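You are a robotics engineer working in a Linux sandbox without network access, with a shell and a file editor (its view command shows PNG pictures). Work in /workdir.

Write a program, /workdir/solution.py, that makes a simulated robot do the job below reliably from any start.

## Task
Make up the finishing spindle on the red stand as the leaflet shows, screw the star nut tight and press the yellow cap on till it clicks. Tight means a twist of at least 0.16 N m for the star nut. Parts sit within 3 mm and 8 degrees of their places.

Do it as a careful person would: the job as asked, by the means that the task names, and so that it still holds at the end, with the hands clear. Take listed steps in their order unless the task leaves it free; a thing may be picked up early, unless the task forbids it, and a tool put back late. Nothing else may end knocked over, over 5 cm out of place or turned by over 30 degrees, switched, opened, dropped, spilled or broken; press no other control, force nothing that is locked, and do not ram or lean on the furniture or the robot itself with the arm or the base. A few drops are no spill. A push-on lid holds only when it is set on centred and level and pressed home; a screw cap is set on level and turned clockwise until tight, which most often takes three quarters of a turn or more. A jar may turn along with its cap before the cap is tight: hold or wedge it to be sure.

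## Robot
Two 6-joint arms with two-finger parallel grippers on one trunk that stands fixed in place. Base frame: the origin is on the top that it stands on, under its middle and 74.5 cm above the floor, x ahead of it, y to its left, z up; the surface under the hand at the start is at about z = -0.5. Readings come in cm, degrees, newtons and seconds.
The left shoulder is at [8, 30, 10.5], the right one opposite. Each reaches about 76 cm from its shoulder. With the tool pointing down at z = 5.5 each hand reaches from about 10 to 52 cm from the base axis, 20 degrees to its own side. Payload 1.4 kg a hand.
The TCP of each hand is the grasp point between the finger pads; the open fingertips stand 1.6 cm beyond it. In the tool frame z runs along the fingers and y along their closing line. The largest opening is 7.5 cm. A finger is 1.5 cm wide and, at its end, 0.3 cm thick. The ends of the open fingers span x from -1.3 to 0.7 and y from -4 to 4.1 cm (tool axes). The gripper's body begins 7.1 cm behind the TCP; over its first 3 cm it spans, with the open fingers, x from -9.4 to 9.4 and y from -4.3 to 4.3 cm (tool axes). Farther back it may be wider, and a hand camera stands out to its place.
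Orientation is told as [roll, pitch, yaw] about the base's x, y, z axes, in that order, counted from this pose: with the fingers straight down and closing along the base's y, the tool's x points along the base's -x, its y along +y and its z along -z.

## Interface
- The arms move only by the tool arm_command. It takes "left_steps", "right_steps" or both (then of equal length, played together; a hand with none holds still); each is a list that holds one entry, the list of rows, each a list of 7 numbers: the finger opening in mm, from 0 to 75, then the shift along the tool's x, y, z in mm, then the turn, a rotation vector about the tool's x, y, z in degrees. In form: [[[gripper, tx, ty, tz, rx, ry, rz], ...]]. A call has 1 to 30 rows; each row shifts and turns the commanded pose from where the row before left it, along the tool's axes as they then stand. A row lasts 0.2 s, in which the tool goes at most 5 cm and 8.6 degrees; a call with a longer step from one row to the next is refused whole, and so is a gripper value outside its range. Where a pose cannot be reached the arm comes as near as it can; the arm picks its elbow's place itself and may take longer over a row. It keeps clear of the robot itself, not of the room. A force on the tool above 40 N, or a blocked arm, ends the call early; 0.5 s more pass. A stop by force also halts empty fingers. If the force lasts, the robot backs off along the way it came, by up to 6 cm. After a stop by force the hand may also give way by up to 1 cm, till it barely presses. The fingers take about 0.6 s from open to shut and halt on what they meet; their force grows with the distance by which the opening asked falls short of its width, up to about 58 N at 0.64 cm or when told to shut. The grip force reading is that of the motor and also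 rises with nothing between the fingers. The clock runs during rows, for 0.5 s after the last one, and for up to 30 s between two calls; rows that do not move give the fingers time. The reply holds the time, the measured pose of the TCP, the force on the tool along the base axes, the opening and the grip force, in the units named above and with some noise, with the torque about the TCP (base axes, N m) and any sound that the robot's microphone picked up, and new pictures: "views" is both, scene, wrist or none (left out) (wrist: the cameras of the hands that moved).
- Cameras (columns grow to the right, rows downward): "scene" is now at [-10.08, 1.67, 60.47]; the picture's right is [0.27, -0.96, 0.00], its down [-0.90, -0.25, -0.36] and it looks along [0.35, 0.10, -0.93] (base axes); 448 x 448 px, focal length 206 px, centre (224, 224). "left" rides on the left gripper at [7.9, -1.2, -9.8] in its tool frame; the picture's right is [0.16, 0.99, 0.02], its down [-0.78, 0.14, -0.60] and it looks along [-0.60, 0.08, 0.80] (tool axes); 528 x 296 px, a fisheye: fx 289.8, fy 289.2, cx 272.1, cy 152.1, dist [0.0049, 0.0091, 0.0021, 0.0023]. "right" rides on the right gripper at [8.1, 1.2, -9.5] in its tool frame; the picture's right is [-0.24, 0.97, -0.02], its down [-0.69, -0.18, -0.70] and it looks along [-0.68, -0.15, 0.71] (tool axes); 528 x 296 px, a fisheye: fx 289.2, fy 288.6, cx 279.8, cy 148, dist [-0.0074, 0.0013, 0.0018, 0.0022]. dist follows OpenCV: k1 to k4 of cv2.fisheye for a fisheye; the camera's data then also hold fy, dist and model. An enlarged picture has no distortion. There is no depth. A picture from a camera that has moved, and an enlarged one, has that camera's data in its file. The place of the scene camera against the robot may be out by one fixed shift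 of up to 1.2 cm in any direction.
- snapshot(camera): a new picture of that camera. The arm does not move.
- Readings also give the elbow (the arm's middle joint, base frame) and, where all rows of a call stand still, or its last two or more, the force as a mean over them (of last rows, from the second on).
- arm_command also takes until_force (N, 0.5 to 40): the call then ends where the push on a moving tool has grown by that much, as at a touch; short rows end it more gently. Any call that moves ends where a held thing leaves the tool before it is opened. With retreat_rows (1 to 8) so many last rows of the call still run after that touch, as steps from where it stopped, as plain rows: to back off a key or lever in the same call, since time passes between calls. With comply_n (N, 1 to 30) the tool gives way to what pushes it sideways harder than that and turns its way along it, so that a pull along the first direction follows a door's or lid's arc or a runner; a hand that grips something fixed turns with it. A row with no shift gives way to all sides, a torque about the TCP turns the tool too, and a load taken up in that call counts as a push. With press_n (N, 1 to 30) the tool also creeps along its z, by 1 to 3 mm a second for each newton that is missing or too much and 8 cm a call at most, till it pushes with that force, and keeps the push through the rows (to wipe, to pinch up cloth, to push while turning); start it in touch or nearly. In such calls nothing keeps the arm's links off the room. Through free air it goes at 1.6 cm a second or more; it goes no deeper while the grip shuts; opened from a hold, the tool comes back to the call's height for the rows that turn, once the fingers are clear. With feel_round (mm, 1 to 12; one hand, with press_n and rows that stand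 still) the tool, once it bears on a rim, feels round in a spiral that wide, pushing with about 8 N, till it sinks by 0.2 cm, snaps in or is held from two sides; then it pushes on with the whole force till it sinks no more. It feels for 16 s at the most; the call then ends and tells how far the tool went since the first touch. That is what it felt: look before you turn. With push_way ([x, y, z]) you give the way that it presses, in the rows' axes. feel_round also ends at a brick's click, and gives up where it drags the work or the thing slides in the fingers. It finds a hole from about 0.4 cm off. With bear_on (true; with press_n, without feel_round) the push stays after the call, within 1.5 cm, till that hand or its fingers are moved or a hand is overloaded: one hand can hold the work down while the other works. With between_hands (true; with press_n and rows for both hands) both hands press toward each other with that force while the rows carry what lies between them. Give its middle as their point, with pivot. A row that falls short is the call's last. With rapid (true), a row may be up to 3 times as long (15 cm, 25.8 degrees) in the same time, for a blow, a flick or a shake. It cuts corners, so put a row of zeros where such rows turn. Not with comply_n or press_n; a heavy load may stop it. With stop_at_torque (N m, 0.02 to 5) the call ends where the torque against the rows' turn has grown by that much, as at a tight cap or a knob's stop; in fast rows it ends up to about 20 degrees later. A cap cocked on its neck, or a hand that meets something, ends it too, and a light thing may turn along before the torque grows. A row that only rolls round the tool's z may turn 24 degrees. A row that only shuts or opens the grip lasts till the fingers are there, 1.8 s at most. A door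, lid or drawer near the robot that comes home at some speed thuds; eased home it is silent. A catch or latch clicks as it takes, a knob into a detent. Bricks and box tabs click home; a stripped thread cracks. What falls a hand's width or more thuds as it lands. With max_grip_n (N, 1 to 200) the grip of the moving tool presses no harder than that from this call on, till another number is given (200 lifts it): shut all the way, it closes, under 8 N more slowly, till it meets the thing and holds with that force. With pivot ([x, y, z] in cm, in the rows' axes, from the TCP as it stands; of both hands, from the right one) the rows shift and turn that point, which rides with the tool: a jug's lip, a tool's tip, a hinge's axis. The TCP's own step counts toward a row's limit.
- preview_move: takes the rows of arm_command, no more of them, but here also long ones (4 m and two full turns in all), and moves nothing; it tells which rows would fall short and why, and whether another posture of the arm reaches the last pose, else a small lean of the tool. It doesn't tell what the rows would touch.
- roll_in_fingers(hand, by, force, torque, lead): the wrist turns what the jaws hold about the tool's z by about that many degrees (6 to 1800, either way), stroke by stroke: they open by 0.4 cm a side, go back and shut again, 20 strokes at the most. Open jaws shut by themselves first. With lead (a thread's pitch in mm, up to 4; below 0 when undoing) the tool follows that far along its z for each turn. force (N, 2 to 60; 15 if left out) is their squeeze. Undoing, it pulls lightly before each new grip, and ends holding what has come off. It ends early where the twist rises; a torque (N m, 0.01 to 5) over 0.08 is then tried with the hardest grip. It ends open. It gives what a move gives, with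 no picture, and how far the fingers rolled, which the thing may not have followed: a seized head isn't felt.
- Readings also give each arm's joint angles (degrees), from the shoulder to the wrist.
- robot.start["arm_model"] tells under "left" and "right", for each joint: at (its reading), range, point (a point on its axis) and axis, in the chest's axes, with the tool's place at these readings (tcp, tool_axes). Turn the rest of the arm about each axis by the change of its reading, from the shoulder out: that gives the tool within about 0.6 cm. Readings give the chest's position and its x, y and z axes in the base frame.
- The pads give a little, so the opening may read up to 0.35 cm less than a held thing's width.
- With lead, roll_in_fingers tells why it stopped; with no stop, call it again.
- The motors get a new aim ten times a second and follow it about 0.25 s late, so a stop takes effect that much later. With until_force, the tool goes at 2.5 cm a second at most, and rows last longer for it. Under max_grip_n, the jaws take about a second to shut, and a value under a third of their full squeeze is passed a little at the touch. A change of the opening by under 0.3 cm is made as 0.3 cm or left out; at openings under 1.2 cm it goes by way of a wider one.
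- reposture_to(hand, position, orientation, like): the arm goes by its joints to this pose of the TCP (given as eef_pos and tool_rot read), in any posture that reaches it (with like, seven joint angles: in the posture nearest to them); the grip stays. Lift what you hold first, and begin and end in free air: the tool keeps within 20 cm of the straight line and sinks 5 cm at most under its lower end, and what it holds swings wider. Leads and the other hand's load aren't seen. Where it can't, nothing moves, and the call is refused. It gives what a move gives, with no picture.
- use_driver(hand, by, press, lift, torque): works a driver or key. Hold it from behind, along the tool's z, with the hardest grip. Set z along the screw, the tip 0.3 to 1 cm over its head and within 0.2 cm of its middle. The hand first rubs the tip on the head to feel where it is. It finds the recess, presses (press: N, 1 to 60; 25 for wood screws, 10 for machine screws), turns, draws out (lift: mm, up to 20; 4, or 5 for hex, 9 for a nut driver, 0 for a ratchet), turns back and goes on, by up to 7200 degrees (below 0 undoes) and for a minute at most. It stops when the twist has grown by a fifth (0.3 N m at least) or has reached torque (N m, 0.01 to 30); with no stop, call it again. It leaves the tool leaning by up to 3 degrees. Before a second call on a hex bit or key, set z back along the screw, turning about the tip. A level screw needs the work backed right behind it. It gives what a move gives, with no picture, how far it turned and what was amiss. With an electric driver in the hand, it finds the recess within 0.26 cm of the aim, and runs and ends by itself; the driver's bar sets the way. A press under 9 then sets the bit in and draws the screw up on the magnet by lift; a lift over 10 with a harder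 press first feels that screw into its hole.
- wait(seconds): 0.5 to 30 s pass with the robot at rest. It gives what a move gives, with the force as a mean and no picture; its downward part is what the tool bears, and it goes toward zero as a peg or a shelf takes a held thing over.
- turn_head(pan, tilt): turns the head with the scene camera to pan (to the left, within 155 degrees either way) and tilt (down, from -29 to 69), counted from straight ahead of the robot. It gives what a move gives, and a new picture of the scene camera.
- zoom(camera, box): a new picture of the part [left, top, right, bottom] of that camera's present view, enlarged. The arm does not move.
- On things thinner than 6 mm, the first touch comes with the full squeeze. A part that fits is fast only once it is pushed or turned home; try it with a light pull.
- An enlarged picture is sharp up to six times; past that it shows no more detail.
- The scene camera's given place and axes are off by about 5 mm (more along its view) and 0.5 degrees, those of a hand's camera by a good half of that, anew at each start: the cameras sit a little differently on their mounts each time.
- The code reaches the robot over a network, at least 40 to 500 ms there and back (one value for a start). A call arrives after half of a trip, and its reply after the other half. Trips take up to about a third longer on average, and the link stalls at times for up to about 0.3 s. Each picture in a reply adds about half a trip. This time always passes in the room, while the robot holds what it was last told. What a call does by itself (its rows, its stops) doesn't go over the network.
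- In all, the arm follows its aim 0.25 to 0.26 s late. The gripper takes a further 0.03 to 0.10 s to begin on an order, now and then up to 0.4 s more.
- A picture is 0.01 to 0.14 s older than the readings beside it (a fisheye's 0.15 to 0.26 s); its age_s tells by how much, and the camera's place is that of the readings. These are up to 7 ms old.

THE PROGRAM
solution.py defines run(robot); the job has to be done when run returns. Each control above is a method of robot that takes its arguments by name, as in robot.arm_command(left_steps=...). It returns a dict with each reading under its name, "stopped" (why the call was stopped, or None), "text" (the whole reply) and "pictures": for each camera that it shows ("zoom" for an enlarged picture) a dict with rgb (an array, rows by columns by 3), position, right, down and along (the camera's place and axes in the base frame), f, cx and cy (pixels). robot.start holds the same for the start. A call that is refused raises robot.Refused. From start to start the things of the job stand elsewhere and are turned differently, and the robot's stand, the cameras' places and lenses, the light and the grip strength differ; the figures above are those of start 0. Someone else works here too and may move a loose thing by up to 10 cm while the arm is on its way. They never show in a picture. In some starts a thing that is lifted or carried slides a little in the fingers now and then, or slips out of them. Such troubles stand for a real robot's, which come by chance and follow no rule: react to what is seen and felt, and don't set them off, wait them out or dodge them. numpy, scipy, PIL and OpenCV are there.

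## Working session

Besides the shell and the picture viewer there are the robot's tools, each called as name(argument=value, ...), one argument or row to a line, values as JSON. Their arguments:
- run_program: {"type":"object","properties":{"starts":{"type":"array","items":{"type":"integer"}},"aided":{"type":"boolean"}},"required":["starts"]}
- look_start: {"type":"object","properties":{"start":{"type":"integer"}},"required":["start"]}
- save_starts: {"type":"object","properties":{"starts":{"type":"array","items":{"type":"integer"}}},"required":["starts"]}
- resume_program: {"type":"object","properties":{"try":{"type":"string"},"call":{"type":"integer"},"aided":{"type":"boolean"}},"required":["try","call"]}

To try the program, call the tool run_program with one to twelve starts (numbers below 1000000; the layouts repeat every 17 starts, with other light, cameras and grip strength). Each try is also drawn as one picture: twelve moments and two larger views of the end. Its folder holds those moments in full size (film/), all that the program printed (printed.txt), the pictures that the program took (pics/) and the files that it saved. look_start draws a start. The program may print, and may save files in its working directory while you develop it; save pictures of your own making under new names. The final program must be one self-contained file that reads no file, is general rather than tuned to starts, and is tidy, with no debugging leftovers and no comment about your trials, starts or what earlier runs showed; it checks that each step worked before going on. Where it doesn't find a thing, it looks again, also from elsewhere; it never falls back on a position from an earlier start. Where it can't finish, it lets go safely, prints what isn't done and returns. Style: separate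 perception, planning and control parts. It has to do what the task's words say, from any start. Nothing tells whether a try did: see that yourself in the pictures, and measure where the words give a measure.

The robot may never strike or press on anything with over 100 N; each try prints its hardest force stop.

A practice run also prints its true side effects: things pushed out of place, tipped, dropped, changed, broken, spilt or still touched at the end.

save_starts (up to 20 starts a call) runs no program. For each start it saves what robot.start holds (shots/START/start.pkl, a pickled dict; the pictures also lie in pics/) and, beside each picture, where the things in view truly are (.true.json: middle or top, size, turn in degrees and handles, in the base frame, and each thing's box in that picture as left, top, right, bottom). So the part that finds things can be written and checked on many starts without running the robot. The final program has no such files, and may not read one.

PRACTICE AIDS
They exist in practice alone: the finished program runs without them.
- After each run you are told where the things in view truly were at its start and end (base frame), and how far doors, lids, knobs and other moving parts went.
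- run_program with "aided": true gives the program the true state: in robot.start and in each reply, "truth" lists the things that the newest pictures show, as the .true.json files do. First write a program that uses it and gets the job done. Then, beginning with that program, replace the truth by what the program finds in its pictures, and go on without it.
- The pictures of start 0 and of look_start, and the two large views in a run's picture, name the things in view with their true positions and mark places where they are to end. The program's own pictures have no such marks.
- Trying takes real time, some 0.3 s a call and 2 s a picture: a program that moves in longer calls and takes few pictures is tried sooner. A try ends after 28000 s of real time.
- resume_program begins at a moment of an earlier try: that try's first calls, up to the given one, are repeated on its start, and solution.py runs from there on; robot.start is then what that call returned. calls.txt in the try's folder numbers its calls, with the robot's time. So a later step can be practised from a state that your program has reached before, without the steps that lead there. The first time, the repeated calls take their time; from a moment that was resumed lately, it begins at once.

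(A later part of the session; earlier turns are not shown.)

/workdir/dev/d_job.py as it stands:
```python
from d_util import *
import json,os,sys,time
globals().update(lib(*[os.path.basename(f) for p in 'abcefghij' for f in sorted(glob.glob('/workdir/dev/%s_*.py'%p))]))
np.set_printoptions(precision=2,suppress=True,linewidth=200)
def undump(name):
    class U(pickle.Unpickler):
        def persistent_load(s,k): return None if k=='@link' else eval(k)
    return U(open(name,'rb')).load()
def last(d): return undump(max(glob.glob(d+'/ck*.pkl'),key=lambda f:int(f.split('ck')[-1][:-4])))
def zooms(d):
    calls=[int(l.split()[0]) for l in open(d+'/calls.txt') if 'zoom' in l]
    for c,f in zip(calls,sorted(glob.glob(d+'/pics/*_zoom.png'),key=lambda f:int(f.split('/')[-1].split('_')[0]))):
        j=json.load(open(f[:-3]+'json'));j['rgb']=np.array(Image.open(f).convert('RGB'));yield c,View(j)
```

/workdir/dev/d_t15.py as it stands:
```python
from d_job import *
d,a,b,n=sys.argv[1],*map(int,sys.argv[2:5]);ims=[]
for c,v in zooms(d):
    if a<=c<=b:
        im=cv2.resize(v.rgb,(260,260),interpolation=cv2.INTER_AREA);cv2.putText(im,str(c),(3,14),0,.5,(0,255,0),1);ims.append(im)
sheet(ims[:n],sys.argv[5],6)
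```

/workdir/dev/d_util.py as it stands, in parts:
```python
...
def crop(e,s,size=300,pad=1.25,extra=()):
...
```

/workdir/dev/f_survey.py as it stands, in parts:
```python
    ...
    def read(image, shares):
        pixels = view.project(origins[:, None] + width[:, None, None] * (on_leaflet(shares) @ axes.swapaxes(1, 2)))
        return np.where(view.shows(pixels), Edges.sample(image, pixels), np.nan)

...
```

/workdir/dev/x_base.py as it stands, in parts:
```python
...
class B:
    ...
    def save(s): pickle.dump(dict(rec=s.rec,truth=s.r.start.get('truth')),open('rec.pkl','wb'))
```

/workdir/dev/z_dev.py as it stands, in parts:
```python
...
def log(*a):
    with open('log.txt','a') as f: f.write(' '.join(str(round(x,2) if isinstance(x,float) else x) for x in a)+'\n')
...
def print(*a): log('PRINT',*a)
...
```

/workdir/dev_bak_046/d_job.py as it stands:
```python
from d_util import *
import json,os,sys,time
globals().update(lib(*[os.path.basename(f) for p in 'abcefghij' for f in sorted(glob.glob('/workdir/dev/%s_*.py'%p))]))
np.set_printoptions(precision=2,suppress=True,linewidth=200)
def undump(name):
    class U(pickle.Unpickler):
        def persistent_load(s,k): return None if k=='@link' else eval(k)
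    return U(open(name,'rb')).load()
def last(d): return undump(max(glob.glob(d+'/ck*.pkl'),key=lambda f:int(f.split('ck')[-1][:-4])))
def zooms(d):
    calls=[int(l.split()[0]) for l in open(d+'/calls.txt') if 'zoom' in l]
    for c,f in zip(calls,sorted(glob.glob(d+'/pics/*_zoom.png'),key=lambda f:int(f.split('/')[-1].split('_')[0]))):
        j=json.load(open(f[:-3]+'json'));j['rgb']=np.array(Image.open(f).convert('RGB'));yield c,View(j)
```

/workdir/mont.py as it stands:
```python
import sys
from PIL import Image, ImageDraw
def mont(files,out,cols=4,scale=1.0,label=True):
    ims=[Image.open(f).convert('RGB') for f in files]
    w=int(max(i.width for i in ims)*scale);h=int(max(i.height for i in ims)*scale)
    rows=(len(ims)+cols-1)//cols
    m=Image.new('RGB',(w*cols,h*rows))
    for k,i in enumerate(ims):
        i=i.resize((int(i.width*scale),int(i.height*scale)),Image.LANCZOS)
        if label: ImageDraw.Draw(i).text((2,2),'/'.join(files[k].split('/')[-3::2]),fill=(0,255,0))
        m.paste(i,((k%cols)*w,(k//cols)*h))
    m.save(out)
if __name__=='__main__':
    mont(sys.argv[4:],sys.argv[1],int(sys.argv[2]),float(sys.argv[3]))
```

run_program(
  starts=[540,546,547,548,549,550,551,552,553,555,556,557],
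)

```text
start 540: the program ran to its end; ended at 1308 s after 739 calls; force stops 0; side effects: none; picture: runs/055_start540/film.png
truly, at the start (base frame, cm): spindle flange middle [7.0, 11.5, 0.1], turned 122.0 degrees; scouring drum middle [29.6, -29.6, 1.5], turned -107.0 degrees; short spacer middle [24.2, -5.5, 0.4], turned -162.0 degrees; bristle wheel middle [32.7, 29.1, 1.5], turned -31.0 degrees; long spacer middle [28.5, -3.2, 0.8], turned 60.0 degrees; calico mop middle [5.3, -50.3, 1.5], turned 114.0 degrees; spindle flange middle [26.7, -53.9, 0.1], turned 46.0 degrees; star nut middle [25.4, 7.8, 0.7], turned 49.0 degrees; thread cap middle [7.3, -8.5, 0.7], turned -131.0 degrees; spindle leaflet middle [50.3, -21.7, 12.9], turned -93.0 degrees; sandal footbed middle [23.6, 58.4, 2.4], turned -15.0 degrees; burnishing wax tin middle [53.4, -64.1, 2.8], turned -115.0 degrees; jute platform middle [26.5, 68.8, 1.5], turned -15.0 degrees; parts board middle [27.6, 68.4, 1.3], turned -105.0 degrees; valet box leaflet middle [81.3, -15.5, 12.9], turned 77.0 degrees
truly, at the end (base frame, cm): scouring drum middle [19.8, -16.6, 5.3], turned -30.0 degrees; bristle wheel middle [19.8, -16.6, 10.3], turned -91.0 degrees; calico mop middle [19.9, -16.6, 16.2], turned -150.0 degrees; spindle flange middle [19.8, -16.6, 18.4], turned 138.0 degrees; star nut middle [19.8, -16.6, 19.9], turned 114.0 degrees; thread cap middle [19.8, -16.6, 22.1], turned -134.0 degrees; spindle leaflet middle [50.3, -21.7, 12.9], turned -93.0 degrees; sandal footbed middle [23.6, 58.4, 2.4], turned -15.0 degrees

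start 546: the program ran to its end; ended at 1129 s after 640 calls; force stops 0; side effects: none; picture: runs/055_start546/film.png
truly, at the start (base frame, cm): spindle flange middle [26.8, -0.7, 0.0], turned -159.0 degrees; scouring drum middle [15.8, -49.9, 1.5], turned 103.0 degrees; short spacer middle [25.2, -38.6, 0.3], turned -122.0 degrees; bristle wheel middle [36.8, -52.1, 1.5], turned 141.0 degrees; long spacer middle [20.0, 14.1, 0.7], turned -60.0 degrees; calico mop middle [39.0, 19.8, 1.5], turned -144.0 degrees; spindle flange middle [21.3, -9.6, 0.0], turned 117.0 degrees; star nut middle [40.0, -12.3, 0.6], turned 67.0 degrees; thread cap middle [12.3, -1.1, 0.6], turned 93.0 degrees; spindle leaflet middle [57.8, -10.8, 12.0], turned -76.0 degrees; sandal footbed middle [30.7, 55.2, 2.4], turned 5.0 degrees; jute platform middle [29.7, 66.2, 1.5], turned 5.0 degrees; parts board middle [30.9, 66.3, 1.3], turned -85.0 degrees; sole cement tin middle [77.8, 40.7, 4.8], turned 152.0 degrees
truly, at the end (base frame, cm): spindle flange middle [25.5, -20.5, 3.0], turned -150.0 degrees; scouring drum middle [25.5, -20.5, 5.3], turned -147.0 degrees; bristle wheel middle [25.5, -20.5, 10.4], turned 152.0 degrees; calico mop middle [25.5, -20.5, 16.4], turned 154.0 degrees; spindle flange middle [25.6, -20.5, 18.7], turned 170.0 degrees; star nut middle [25.5, -20.5, 20.1], turned 129.0 degrees; thread cap middle [25.5, -20.5, 22.4], turned 31.0 degrees; sandal footbed middle [30.7, 55.2, 2.4], turned 5.0 degrees; spindle leaflet middle [57.8, -10.8, 12.0], turned -76.0 degrees

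start 547: the program ran to its end; ended at 1212 s after 687 calls; force stops 0; side effects: none; picture: runs/055_start547/film.png
truly, at the start (base frame, cm): spindle flange middle [14.4, 11.5, -0.3], turned -82.0 degrees; scouring drum middle [14.7, -7.6, 1.1], turned -62.0 degrees; short spacer middle [37.2, 21.5, -0.1], turned -72.0 degrees; bristle wheel middle [14.1, 54.7, 1.1], turned -75.0 degrees; long spacer middle [25.3, 27.2, 0.3], turned -38.0 degrees; calico mop middle [29.7, -31.8, 1.1], turned -121.0 degrees; spindle flange middle [31.2, -8.8, -0.3], turned -137.0 degrees; star nut middle [32.8, -0.8, 0.2], turned 54.0 degrees; thread cap middle [31.5, 38.3, 0.2], turned 164.0 degrees; spindle leaflet middle [58.4, 19.2, 12.5], turned -93.0 degrees; burnishing wax tin middle [55.2, -39.5, 2.2], turned -132.0 degrees; oddments tray middle [13.5, -62.0, 0.4], turned -129.0 degrees
truly, at the end (base frame, cm): spindle flange middle [26.6, 11.9, 17.4], turned -114.0 degrees; scouring drum middle [26.6, 11.9, 4.7], turned -36.0 degrees; short spacer middle [26.6, 11.9, 7.1], turned -101.0 degrees; bristle wheel middle [26.6, 11.9, 9.6], turned -156.0 degrees; long spacer middle [26.5, 11.9, 12.4], turned -15.0 degrees; calico mop middle [26.6, 11.9, 15.2], turned -97.0 degrees; star nut middle [26.6, 11.9, 18.8], turned 125.0 degrees; thread cap middle [26.6, 11.9, 21.0], turned 104.0 degrees; burnishing wax tin middle [55.2, -39.5, 2.2], turned -132.0 degrees; spindle leaflet middle [58.4, 19.2, 12.5], turned -93.0 degrees

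start 548: the program ran to its end; ended at 1019 s after 619 calls; force stops 0; side effects: none; picture: runs/055_start548/film.png
truly, at the start (base frame, cm): spindle flange middle [38.4, -10.2, 0.3], turned -120.0 degrees; scouring drum middle [36.6, -48.5, 1.8], turned -94.0 degrees; short spacer middle [12.4, -50.5, 0.6], turned 146.0 degrees; bristle wheel middle [27.9, 17.7, 1.8], turned 1.0 degrees; long spacer middle [36.4, -17.9, 1.0], turned 82.0 degrees; calico mop middle [16.8, -62.5, 1.8], turned 35.0 degrees; spindle flange middle [35.8, -34.6, 0.3], turned -179.0 degrees; star nut middle [15.2, 7.6, 0.9], turned -66.0 degrees; thread cap middle [27.2, -1.5, 0.9], turned -46.0 degrees; spindle leaflet middle [56.1, -16.3, 14.2], turned -91.0 degrees; sandal footbed middle [39.2, 56.0, 2.8], turned -2.0 degrees; jute platform middle [39.7, 67.8, 1.9], turned -2.0 degrees; parts board middle [40.9, 67.7, 1.7], turned -92.0 degrees; burnishing wax tin middle [65.2, -63.1, 2.7], turned -122.0 degrees
truly, at the end (base frame, cm): spindle flange middle [26.1, -20.3, 18.6], turned -80.0 degrees; scouring drum middle [26.0, -20.2, 5.5], turned -32.0 degrees; bristle wheel middle [26.1, -20.3, 10.5], turned -92.0 degrees; calico mop middle [26.1, -20.3, 16.4], turned 88.0 degrees; star nut middle [26.0, -20.2, 20.1], turned -95.0 degrees; thread cap middle [26.0, -20.2, 22.3], turned -53.0 degrees; spindle leaflet middle [56.1, -16.3, 14.2], turned -91.0 degrees; sandal footbed middle [39.2, 56.0, 2.8], turned -2.0 degrees

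start 549: the program ran to its end; ended at 1003 s after 604 calls; force stops 0; side effects: none; picture: runs/055_start549/film.png
truly, at the start (base frame, cm): spindle flange middle [29.4, 16.0, -0.3], turned -117.0 degrees; scouring drum middle [16.6, -18.2, 1.1], turned 147.0 degrees; short spacer middle [38.3, 3.2, 0.0], turned 30.0 degrees; bristle wheel middle [38.9, -48.4, 1.1], turned -119.0 degrees; long spacer middle [30.5, -27.1, 0.4], turned -43.0 degrees; calico mop middle [29.1, 32.1, 1.1], turned -6.0 degrees; spindle flange middle [9.8, -9.1, -0.3], turned 32.0 degrees; star nut middle [41.6, -21.3, 0.3], turned 107.0 degrees; thread cap middle [8.2, 9.8, 0.3], turned -66.0 degrees; spindle leaflet middle [58.4, 0.0, 11.6], turned -94.0 degrees; sandal footbed middle [30.8, 65.5, 2.4], turned 4.0 degrees; sole cement tin middle [76.2, 54.4, 4.5], turned 73.0 degrees
truly, at the end (base frame, cm): spindle flange middle [26.7, -11.7, 17.2], turned -150.0 degrees; scouring drum middle [26.7, -11.6, 4.6], turned 155.0 degrees; short spacer middle [26.8, -11.7, 7.0], turned 7.0 degrees; bristle wheel middle [26.8, -11.7, 9.5], turned -26.0 degrees; calico mop middle [26.7, -11.6, 15.0], turned -87.0 degrees; star nut middle [26.7, -11.6, 18.5], turned -36.0 degrees; thread cap middle [26.7, -11.6, 20.7], turned -126.0 degrees

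start 550: the program ran to its end; ended at 1466 s after 719 calls; force stops 0; side effects: none; picture: runs/055_start550/film.png
truly, at the start (base frame, cm): spindle flange middle [21.7, -0.1, -0.4], turned 127.0 degrees; scouring drum middle [11.0, 15.1, 1.1], turned -63.0 degrees; short spacer middle [32.7, 30.9, -0.1], turned -92.0 degrees; bristle wheel middle [43.6, -54.9, 1.1], turned 56.0 degrees; long spacer middle [30.1, 12.2, 0.3], turned 30.0 degrees; calico mop middle [48.4, -33.1, 1.1], turned 177.0 degrees; spindle flange middle [37.7, -13.8, -0.4], turned 129.0 degrees; star nut middle [29.7, 21.7, 0.2], turned 102.0 degrees; thread cap middle [42.6, -19.9, 0.2], turned -67.0 degrees; spindle leaflet middle [56.1, -4.6, 11.5], turned -91.0 degrees; sandal footbed middle [21.0, 62.7, 2.0], turned -16.0 degrees; burnishing wax tin middle [68.2, -61.1, 2.0], turned -153.0 degrees; sole cement tin middle [79.3, 48.4, 4.6], turned 80.0 degrees
truly, at the end (base frame, cm): spindle flange middle [24.5, -11.6, 18.3], turned 116.0 degrees; scouring drum middle [24.5, -11.6, 4.9], turned -145.0 degrees; short spacer middle [24.6, -11.7, 7.5], turned -169.0 degrees; bristle wheel middle [24.6, -11.6, 10.0], turned 155.0 degrees; long spacer middle [24.6, -11.6, 13.0], turned 9.0 degrees; calico mop middle [24.6, -11.6, 16.0], turned -85.0 degrees; star nut middle [24.6, -11.6, 19.7], turned -175.0 degrees; thread cap middle [24.6, -11.6, 22.0], turned -38.0 degrees; sandal footbed middle [21.0, 62.7, 2.0], turned -16.0 degrees

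start 551: the program ran to its end; ended at 995 s after 606 calls; force stops 0; side effects: none; picture: runs/055_start551/film.png
truly, at the start (base frame, cm): spindle flange middle [28.4, 22.8, -0.6], turned 51.0 degrees; scouring drum middle [8.3, -13.9, 0.9], turned -34.0 degrees; short spacer middle [26.1, -2.9, -0.3], turned 73.0 degrees; bristle wheel middle [33.4, 54.1, 0.9], turned 117.0 degrees; long spacer middle [31.0, 37.4, 0.1], turned 122.0 degrees; calico mop middle [32.4, -14.4, 0.9], turned 32.0 degrees; spindle flange middle [36.5, 0.7, -0.6], turned 21.0 degrees; star nut middle [16.9, 2.7, 0.0], turned -111.0 degrees; thread cap middle [23.1, 34.7, 0.0], turned 27.0 degrees; spindle leaflet middle [59.7, 15.8, 12.2], turned -106.0 degrees; burnishing wax tin middle [65.7, -46.8, 2.1], turned -134.0 degrees
truly, at the end (base frame, cm): spindle flange middle [28.4, 10.9, 17.5], turned 104.0 degrees; scouring drum middle [28.4, 10.9, 4.5], turned -95.0 degrees; bristle wheel middle [28.4, 10.9, 9.5], turned 25.0 degrees; long spacer middle [28.4, 10.9, 12.4], turned 55.0 degrees; calico mop middle [28.4, 10.9, 15.3], turned 25.0 degrees; spindle flange middle [28.3, 10.9, 2.3], turned 50.0 degrees; star nut middle [28.4, 10.9, 18.9], turned 136.0 degrees; thread cap middle [28.4, 10.9, 21.1], turned -73.0 degrees; spindle leaflet middle [59.7, 15.8, 12.2], turned -106.0 degrees

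start 552: the program ran to its end; ended at 1203 s after 728 calls; force stops 0; side effects: none; picture: runs/055_start552/film.png
truly, at the start (base frame, cm): spindle flange middle [29.2, 10.6, 0.1], turned -155.0 degrees; scouring drum middle [30.3, -54.7, 1.6], turned -59.0 degrees; short spacer middle [13.4, -23.6, 0.4], turned -166.0 degrees; bristle wheel middle [24.4, 37.4, 1.6], turned -35.0 degrees; long spacer middle [16.4, 4.7, 0.8], turned -21.0 degrees; calico mop middle [31.8, -36.4, 1.6], turned 51.0 degrees; spindle flange middle [30.7, -23.0, 0.1], turned 117.0 degrees; star nut middle [32.8, 1.1, 0.7], turned 81.0 degrees; thread cap middle [12.0, 11.8, 0.7], turned 90.0 degrees; spindle leaflet middle [55.6, -3.9, 12.4], turned -102.0 degrees; sandal footbed middle [43.4, 61.0, 2.8], turned 11.0 degrees; burnishing wax tin middle [58.5, -57.3, 2.7], turned -135.0 degrees; jute platform middle [41.0, 72.8, 1.8], turned 11.0 degrees
truly, at the end (base frame, cm): spindle flange middle [26.1, -8.9, 3.1], turned 173.0 degrees; scouring drum middle [26.1, -9.0, 5.4], turned 26.0 degrees; bristle wheel middle [26.1, -8.9, 10.5], turned -154.0 degrees; calico mop middle [26.1, -8.9, 16.4], turned 86.0 degrees; spindle flange middle [26.1, -9.0, 18.6], turned 118.0 degrees; star nut middle [26.1, -8.9, 20.1], turned 161.0 degrees; thread cap middle [26.1, -8.9, 22.4], turned 45.0 degrees; sandal footbed middle [43.4, 61.0, 2.8], turned 11.0 degrees

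start 553: the program ran to its end; ended at 1175 s after 719 calls; force stops 0; side effects: none; picture: runs/055_start553/film.png
truly, at the start (base frame, cm): spindle flange middle [20.0, -13.8, -0.3], turned 158.0 degrees; scouring drum middle [46.6, -49.6, 1.1], turned 24.0 degrees; short spacer middle [10.5, -1.3, -0.1], turned 58.0 degrees; bristle wheel middle [30.2, 22.8, 1.1], turned 109.0 degrees; long spacer middle [37.9, 1.4, 0.3], turned -139.0 degrees; calico mop middle [32.5, -35.7, 1.1], turned 45.0 degrees; spindle flange middle [16.8, -26.3, -0.3], turned 66.0 degrees; star nut middle [23.8, 11.1, 0.2], turned -109.0 degrees; thread cap middle [23.8, 5.7, 0.2], turned 7.0 degrees; spindle leaflet middle [53.8, 5.8, 12.5], turned -90.0 degrees; burnishing wax tin middle [66.9, -45.7, 2.3], turned -101.0 degrees
truly, at the end (base frame, cm): scouring drum middle [27.3, -3.6, 4.8], turned 93.0 degrees; bristle wheel middle [27.3, -3.6, 9.8], turned 93.0 degrees; long spacer middle [27.4, -3.6, 12.7], turned -131.0 degrees; calico mop middle [27.3, -3.6, 15.6], turned 94.0 degrees; spindle flange middle [27.3, -3.7, 17.8], turned 139.0 degrees; star nut middle [27.3, -3.7, 19.2], turned -129.0 degrees; thread cap middle [27.3, -3.7, 21.5], turned 21.0 degrees; spindle leaflet middle [53.8, 5.8, 12.5], turned -90.0 degrees

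start 555: the program ran to its end; ended at 1178 s after 649 calls; force stops 0; side effects: none; picture: runs/055_start555/film.png
truly, at the start (base frame, cm): spindle flange middle [36.9, 15.6, -0.1], turned -109.0 degrees; scouring drum middle [25.7, -26.7, 1.3], turned 179.0 degrees; short spacer middle [11.0, -18.0, 0.1], turned -36.0 degrees; bristle wheel middle [39.4, 37.0, 1.3], turned -61.0 degrees; long spacer middle [29.7, 39.3, 0.5], turned -57.0 degrees; calico mop middle [23.1, -43.6, 1.3], turned 167.0 degrees; spindle flange middle [35.6, -11.0, -0.1], turned -19.0 degrees; star nut middle [25.3, 25.1, 0.4], turned -81.0 degrees; thread cap middle [13.7, 1.6, 0.4], turned 8.0 degrees; spindle leaflet middle [55.2, -14.6, 11.8], turned -83.0 degrees; burnishing wax tin middle [60.3, -51.4, 2.2], turned -123.0 degrees; sandal footbed middle [43.6, 70.2, 2.4], turned -6.0 degrees
truly, at the end (base frame, cm): spindle flange middle [25.0, -5.3, 2.8], turned -156.0 degrees; scouring drum middle [25.0, -5.3, 5.1], turned -96.0 degrees; bristle wheel middle [25.0, -5.3, 10.3], turned -157.0 degrees; long spacer middle [25.0, -5.3, 13.2], turned -136.0 degrees; calico mop middle [25.0, -5.3, 16.2], turned -156.0 degrees; spindle flange middle [25.0, -5.2, 18.5], turned -80.0 degrees; star nut middle [25.0, -5.3, 20.0], turned -38.0 degrees; thread cap middle [25.0, -5.3, 22.3], turned -15.0 degrees; spindle leaflet middle [55.2, -14.6, 11.8], turned -83.0 degrees

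start 556: the program ran to its end; ended at 1180 s after 731 calls; force stops 0; side effects: none; picture: runs/055_start556/film.png
truly, at the start (base frame, cm): spindle flange middle [19.5, -19.1, -0.1], turned 173.0 degrees; scouring drum middle [39.0, -23.0, 1.2], turned -128.0 degrees; short spacer middle [24.8, 10.0, 0.1], turned -64.0 degrees; bristle wheel middle [37.1, 47.1, 1.2], turned 11.0 degrees; long spacer middle [36.1, 3.1, 0.5], turned 84.0 degrees; calico mop middle [43.7, -41.3, 1.2], turned -78.0 degrees; spindle flange middle [26.0, -32.7, -0.1], turned -100.0 degrees; star nut middle [14.7, 21.8, 0.4], turned -40.0 degrees; thread cap middle [31.4, 8.0, 0.4], turned 105.0 degrees; spindle leaflet middle [57.5, -10.1, 11.8], turned -84.0 degrees; burnishing wax tin middle [62.6, -47.7, 2.7], turned -48.0 degrees; sandal footbed middle [33.5, 72.4, 2.6], turned 2.0 degrees
truly, at the end (base frame, cm): scouring drum middle [26.1, -4.1, 4.8], turned -89.0 degrees; short spacer middle [26.1, -4.1, 7.2], turned -62.0 degrees; bristle wheel middle [30.2, -11.3, 0.6], turned 6.0 degrees; long spacer middle [36.1, 3.1, 0.5], turned 84.0 degrees; calico mop middle [43.7, -41.3, 1.2], turned -78.0 degrees; spindle flange middle [26.0, -32.7, -0.1], turned -100.0 degrees; star nut middle [14.7, 21.8, 0.4], turned -40.0 degrees; thread cap middle [31.4, 8.0, 0.4], turned 105.0 degrees; spindle leaflet middle [57.5, -10.1, 11.8], turned -84.0 degrees

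start 557: the program ran to its end; ended at 1249 s after 719 calls; force stops 0; side effects: none; picture: runs/055_start557/film.png
truly, at the start (base frame, cm): spindle flange middle [7.0, 11.5, 0.1], turned 122.0 degrees; scouring drum middle [29.6, -29.6, 1.5], turned -107.0 degrees; short spacer middle [24.2, -5.5, 0.4], turned -162.0 degrees; bristle wheel middle [32.7, 29.1, 1.5], turned -31.0 degrees; long spacer middle [28.5, -3.2, 0.8], turned 60.0 degrees; calico mop middle [5.3, -50.3, 1.5], turned 114.0 degrees; spindle flange middle [26.7, -53.9, 0.1], turned 46.0 degrees; star nut middle [25.4, 7.8, 0.7], turned 49.0 degrees; thread cap middle [7.3, -8.5, 0.7], turned -131.0 degrees; spindle leaflet middle [50.3, -21.7, 12.9], turned -93.0 degrees; sandal footbed middle [23.6, 58.4, 2.4], turned -15.0 degrees; burnishing wax tin middle [53.4, -64.1, 2.8], turned -115.0 degrees; jute platform middle [26.5, 68.8, 1.5], turned -15.0 degrees; parts board middle [27.6, 68.4, 1.3], turned -105.0 degrees; valet box leaflet middle [81.3, -15.5, 12.9], turned 77.0 degrees
truly, at the end (base frame, cm): scouring drum middle [19.9, -16.6, 5.3], turned -88.0 degrees; bristle wheel middle [19.8, -16.6, 10.3], turned -30.0 degrees; calico mop middle [19.8, -16.6, 16.2], turned -150.0 degrees; spindle flange middle [19.8, -16.6, 18.4], turned 134.0 degrees; star nut middle [19.8, -16.6, 19.9], turned 114.0 degrees; thread cap middle [19.8, -16.6, 22.1], turned -129.0 degrees; spindle leaflet middle [50.3, -21.7, 12.9], turned -93.0 degrees; sandal footbed middle [23.6, 58.4, 2.4], turned -15.0 degrees
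```

```bash
cd /workdir && python ls.py runs/055_* | cut -c1-420; ./sl runs/055_start556 '===== bris' 0 40 | grep -v "sight" | cut -c1-150 | head -24; python - <<'EOF'
from PIL import Image
Image.open('/workdir/runs/055_start556/film.png').crop((120,600,520,1000)).resize((800,800)).save('/workdir/pics/a.png')
EOF
```

```text
#540 |fla113 p5 R17 [the flange is not where it was seen.] hNone p9 R18 mvR0 set_down L7 h0.3 |sco256 R19 mvR0 set_down L5 h0.1 |sho373 L5 h0.1 |bri440 L4 h0.4 |lon510 L3 h0.3 |cal568 R8 h0.2 |fla639 R1 h0.1 |sta684 R2 h1.4 T0.07 T0.74 h0.2 |thr1224 R6 h0.9 (732 snap) h0.8 DONE
#546 |fla112 R17 h0.3 |sco181 R19 h0.0 |sho240 R13 p3 h0.4 |bri299 R10 [the bristle wheel is not where it was seen.] hNone R11 h0.3 |lon377 R4 h0.1 |cal430 R7 h0.1 |fla489 p1 R12 h0.0 |sta545 R5 h1.4 T0.03 T0.49 h0.1 |thr1052 R6 h0.6 (633 snap) h0.4 DONE
#547 |fla110 R6 h0.1 |sco179 p1 R5 h0.0 |sho247 L4 h0.2 |bri302 L7 (204 thud stopped) [SLIP] hNone hand2 R3 h0.3 |lon422 R3 p2 h0.3 |cal485 R2 [SLIP] hNone R2 h0.1 |fla572 p2 L4 h0.1 |sta629 R1 h1.2 T0.04 T0.67 h0.2 |thr1128 L1 h1.0 (680 snap) h0.7 DONE
#548 mvR0 set_down |fla146 R15 p1 h0.3 |sco207 R16 h0.0 |sho268 R10 h0.1 |bri327 R15 h0.3 |lon384 R4 h0.1 |cal433 R11 h0.1 |fla483 R3 h0.0 |sta525 R3 h1.2 T0.06 T0.68 h0.2 |thr946 R4 h0.8 (612 snap) h0.7 DONE
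#549 |fla98 L5 [the flange is not where it was seen.] hNone L7 h0.2 |sco182 L3 h0.0 |sho247 L3 h0.2 |bri301 R4 h0.3 |lon365 R3 h0.2 |cal411 L1 h0.1 |fla466 L0 h-0.0 |sta510 R1 h1.1 T0.06 T0.77 h0.2 |thr930 R1 h0.6 (597 snap) h0.6 DONE
#550 |fla184 L6 [SLIP] hNone L6 h0.3 |sco324 p2 R10 h0.1 |sho412 L3 h0.1 |bri488 R4 [the bristle wheel is not where it was seen.] hNone R6 h0.4 |lon608 R2 h0.2 |cal679 R3 h0.1 |fla748 hand2 L0 h0.1 |sta836 R1 h1.3 T0.05 T0.79 h0.1 |thr1373 R2 h1.0 (712 snap) h0.8 DONE
#551 |fla97 R7 h0.4 |sco161 L7 [the scouring drum is not where it was seen.] hNone R7 h0.1 |sho250 R3 h-0.1 |bri309 L4 h0.4 |lon367 L3 h0.3 |cal412 L2 h0.2 |fla466 L3 h0.0 |sta510 L0 h1.1 T0.07 T0.45 h0.2 |thr918 L3 h1.0 (599 snap) h0.9 DONE
#552 p p2 mvR22 |fla105 L6 h0.4 |sco176 R5 h0.1 |sho242 p4 NONE p2 mvR22 set_down L3 h0.3 |bri352 L4 h0.4 |lon417 R2 h0.3 |cal470 R2 [SLIP] hNone R2 h0.2 |fla549 R0 [SLIP] hNone R1 h0.1 |sta618 L4 h1.5 T0.05 T0.55 h0.3 |thr1120 R2 h0.8 (721 snap) h0.9 DONE
#553 |fla101 L6 h0.2 |sco169 R3 h0.0 |sho234 R7 h0.4 |bri296 L3 h0.4 |lon360 L5 h0.4 |cal411 R1 h0.1 |fla471 p1 L15 mvR6 [the left arm : out of reach.] hNone p30 NONE mvR6 set_down R0 h0.1 |sta607 L0 h1.3 T0.07 T0.7 h0.3 |thr1072 L5 h0.7 (712 snap) h0.7 DONE
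#555 |fla102 L5 h0.4 |sco172 R5 h0.1 |sho240 L14 h0.3 |bri303 L3 h0.4 |lon372 L2 h0.3 |cal427 R3 h0.2 |fla485 R7 h0.1 |sta534 R2 h1.4 T0.04 T0.91 h0.2 |thr1092 R1 h0.9 (642 snap) h0.8 DONE
#556 |fla112 L5 [the fingers did not close on the flange.] hNone L7 h0.2 |sco239 R4 [the scouring drum is not where it was seen.] hNone L4 h0.1 |sho324 R3 h0.2 |bri389 L2 (252 thud stopped) [SLIP] hNone hand8 [the bristle wheel is nowhere to be seen.] hNone hand8 [the bristle wheel is nowhere to be seen.] hNone hand8 [the bristle wheel is nowhere to be seen.] hNone hand8 [the bristle wheel is nowhere to be seen.] hNo
#557 |fla113 R16 [SLIP] hNone p2 R16 p10 h0.6 |sco216 R17 mvR0 set_down [SLIP] hNone L7 h0.1 |sho328 L5 h0.4 |bri388 L4 [the bristle wheel is not where it was seen.] hNone L7 h0.4 |lon465 L3 h0.3 |cal520 p1 R9 h0.2 |fla586 R1 h0.2 |sta631 R2 h1.4 T0.09 T0.66 h0.1 |thr1165 R6 h0.8 (712 snap) h0.7 DONE
===== bristle wheel t389
 close_up bristle wheel [35.98 47.29 -0.09] yaw 42 like 0.74
 best_pick True 2.23 left [35.98 47.29 -0.09] tilt 38.0 az 41.89
 best_pick False
 l grip #230 t392 [31.67 34.51 34.9 ] miss [-0.34 -0.13 -0.29] g 5.69
 l swing #233 t397 [32.21 43.66 10.17] miss [ 0.27 0.01 -0.18] g 5.69
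 l move #235 t400 [34.83 47.09 5.95] miss [ 0.24 -0.08 0.21] g 5.69
 l move #237 t402 [34.69 46.98 4.27] miss [ 0.04 -0.09 -0.29] g 5.69
 l settle #240 t406 [34.53 47.05 4.47] miss [-0.12 -0.02 -0.1 ] g 5.69
 l move #241 t407 [34.85 47.08 4.01] miss [0.2 0. 0.24] g 5.69
 l grip #242 t409 [34.87 47.09 4. ] miss [0.22 0.01 0.24] g 3.91
 l move #243 t410 [34.45 46.75 6.15] miss [-0.21 -0.32 -0.61] g 3.91
 held tilt 38.4 twist 0.0 tip [ 0.07 -0.01 2.48] roll -1.4
 l swing #249 t424 [12.53 -6.54 27.87] miss [ 0.03 0.26 -0.05] g 3.89
 l move #251 t426 [12.53 -6.94 29.49] miss [ 0.06 -0.12 0.02] g 3.89
 < 252 arm_command heard: thud stopped in row 7 (left hand): the held thing left the tool
PRINT Setback: the left arm did not finish a move: stopped in row 7 (left hand): the held thing left the tool
 l grip #254 t431 [20.37 -5. 29.67] miss [ 0.03 0.01 -0. ] g 5.64
 l swing #256 t438 [31.46 34.4 35.93] miss [-0.53 -0.18 0.64] g 5.64
 on_spindle bristle wheel None
 hand scan [35.68 47.19 0.04]
 l swing #261 t444 [24.34 40.83 19.48] miss [0.26 0.36 0.25] g 7.49
 l swing #264 t449 [32.1 34.5 35.27] miss [ 0.1 -0.08 -0.02] g 7.49
 hand scan [35.68 47.19 0.04]
```

View /workdir/pics/a.png

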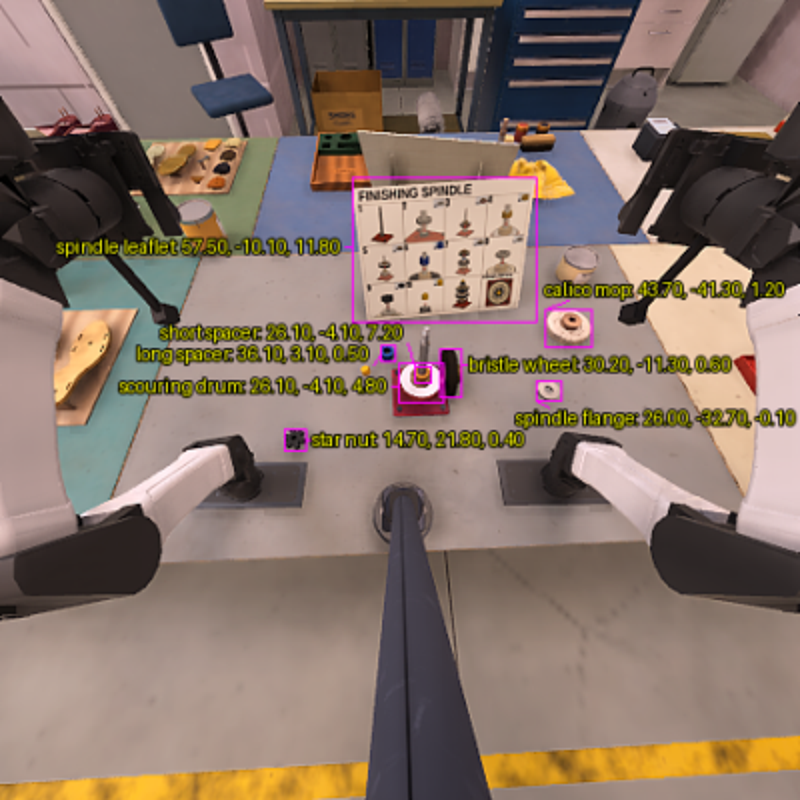

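```bash
cd /workdir && cat > creep.py <<'EOF'
import glob,re,sys,numpy as np
from collections import defaultdict
D=defaultdict(list)
for d in sorted(glob.glob('runs/0*_start*')):
    if int(d[5:8]) not in (35,37,46,53,54,55): continue
    L=open(d+'/log.txt').read().split('\n');prev=None
    for l in L:
        if l.startswith('====='): kind=l[6:].rsplit(' t',1)[0]
        if ' grip #' in l: prev=None
        m=re.match(r'    held tilt (\S+) twist \S+ tip \[(.*?)\]',l)
        if m:
            v=np.array([float(m.group(1))]+[float(x) for x in m.group(2).split()])
            if prev is None: prev=v
            elif prev is not False: D[kind].append((d[5:],prev,v-prev));prev=False
np.set_printoptions(precision=2,suppress=True)
for k,r in D.items():
    a=np.array([x[2] for x in r]);p=np.array([x[1] for x in r])
    print(k,len(r),'tip z',np.percentile(p[:,3],[5,50,95]),'dz',np.percentile(a[:,3],[5,50,90,95,100]),'dtilt',np.percentile(a[:,0],[0,5,50,95,100]))
    print('    ',*['%s %s'%(x[0][-3:],x[2]) for x in r if np.abs(x[2][1:]).max()>0.3][:7])
EOF
python creep.py; ./sl runs/055_start547 'thud' 5 2 | cut -c1-130; cd dev; python d_t15.py ../runs/055_start556 244 250 2 a.png;  python d_t15.py ../runs/053_start534 231 237 2 b.png; cd ..; python mont.py pics/c.png 1 1 pics/a.png pics/b.png
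```

```text
flange 135 tip z [0.05 0.12 0.46] dz [-0.01  0.    0.02  0.04  0.25] dtilt [-3.9 -0.1  0.   0.2  3.4]
     207 [ 3.4  -1.33 -0.44  0.  ] 527 [ 1.8  -0.69 -0.03  0.06] 539 [ 1.2  -0.53  0.02 -0.01]
scouring drum 70 tip z [2.18 2.35 2.57] dz [-0.02  0.    0.06  0.25  0.62] dtilt [-1.2  -0.16  0.    0.2   3.  ]
     416 [ 0.2   0.02 -0.01  0.34] 548 [ 2.8   0.2  -0.01  0.51] 557 [ 3.    0.25 -0.01  0.62]
short spacer 69 tip z [0.08 0.17 0.35] dz [-0.01  0.01  0.04  0.22  0.46] dtilt [-3.   -0.1   0.    2.26  6.6 ]
     117 [ 0.3  -0.08  0.    0.37] 205 [0.8  0.04 0.   0.46] 548 [ 2.9   0.01 -0.01  0.37]
bristle wheel 64 tip z [2.16 2.31 2.55] dz [-0.01  0.    0.37  0.46  0.89] dtilt [-0.5  -0.28  0.    3.14  5.1 ]
     108 [ 4.2   0.08 -0.02  0.36] 110 [2.   0.07 0.01 0.38] 114 [0.9  0.04 0.01 0.43] 408 [ 1.4  -0.04 -0.01  0.34] 412 [ 5.1   0.08 -0.01  0.56] 527 [2.8  0.01 0.   0.38] 544 [ 4.1  -0.05  0.    0.89]
long spacer 64 tip z [0.35 0.57 0.91] dz [-0.01  0.    0.01  0.01  0.02] dtilt [-0.6 -0.1  0.   0.1  0.1]
    
calico mop 63 tip z [2.17 2.35 2.66] dz [-0.01  0.    0.23  0.4   0.6 ] dtilt [-0.7  -0.6  -0.3   1.89  3.  ]
     106 [ 0.3  -0.39  0.05  0.02] 115 [-0.6   0.4  -0.03 -0.03] 205 [0.2  0.07 0.02 0.6 ] 412 [2.8  0.   0.   0.36] 414 [ 3.    0.05 -0.02  0.5 ] 416 [ 1.8   0.07 -0.02  0.6 ] 547 [ 2.9   0.02 -0.01  0.4 ]
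star nut 63 tip z [0.06 0.21 0.41] dz [0.   0.01 0.3  0.38 0.47] dtilt [-3.   -0.2   0.    1.58  9.9 ]
     108 [ 1.6   0.05 -0.01  0.38] 110 [ 1.4   0.03 -0.    0.35] 117 [1.9  0.12 0.04 0.47] 419 [ 9.9  -0.33  0.02  0.29] 523 [ 0.7   0.04 -0.01  0.43] 533 [-3.   -0.02  0.01  0.3 ] 539 [ 2.5   0.1  -0.04  0.42]
thread cap 62 tip z [0.14 0.32 0.6 ] dz [-0.01  0.    0.11  0.21  0.32] dtilt [-4.4  -2.87  0.    0.2   1.4 ]
     412 [0.8  0.05 0.   0.32]
 l grip #197 t319 [12.45 54.73 3.66] miss [-0. 0.14 -0.01] g 4.03
 l move #198 t321 [12.38 54.47 6.59] miss [-0.07 -0.11 -0.08] g 4.03
 sight 82 #199 off [ 0.07 0.08 -0.02] lean [2.05 0.08] yaw 16.5 (0.4) sup 0.47
 sight 83 #199 off [ 0.07 0.08 -0.02] lean [2.06 0.08] yaw 16.5 (0.4) sup 0.47
 held tilt 43.3 twist 0.0 tip [-0.33 -0.01 2.24] roll -1.1
 < 204 arm_command heard: thud stopped in row 5 (left hand): the held thing left the tool
PRINT Setback: the left arm did not finish a move: stopped in row 5 (left hand): the held thing left the tool
 l grip #206 t336 [29.88 1.45 28.77] miss [ 0.02 0.02 -0. ] g 5.71
```

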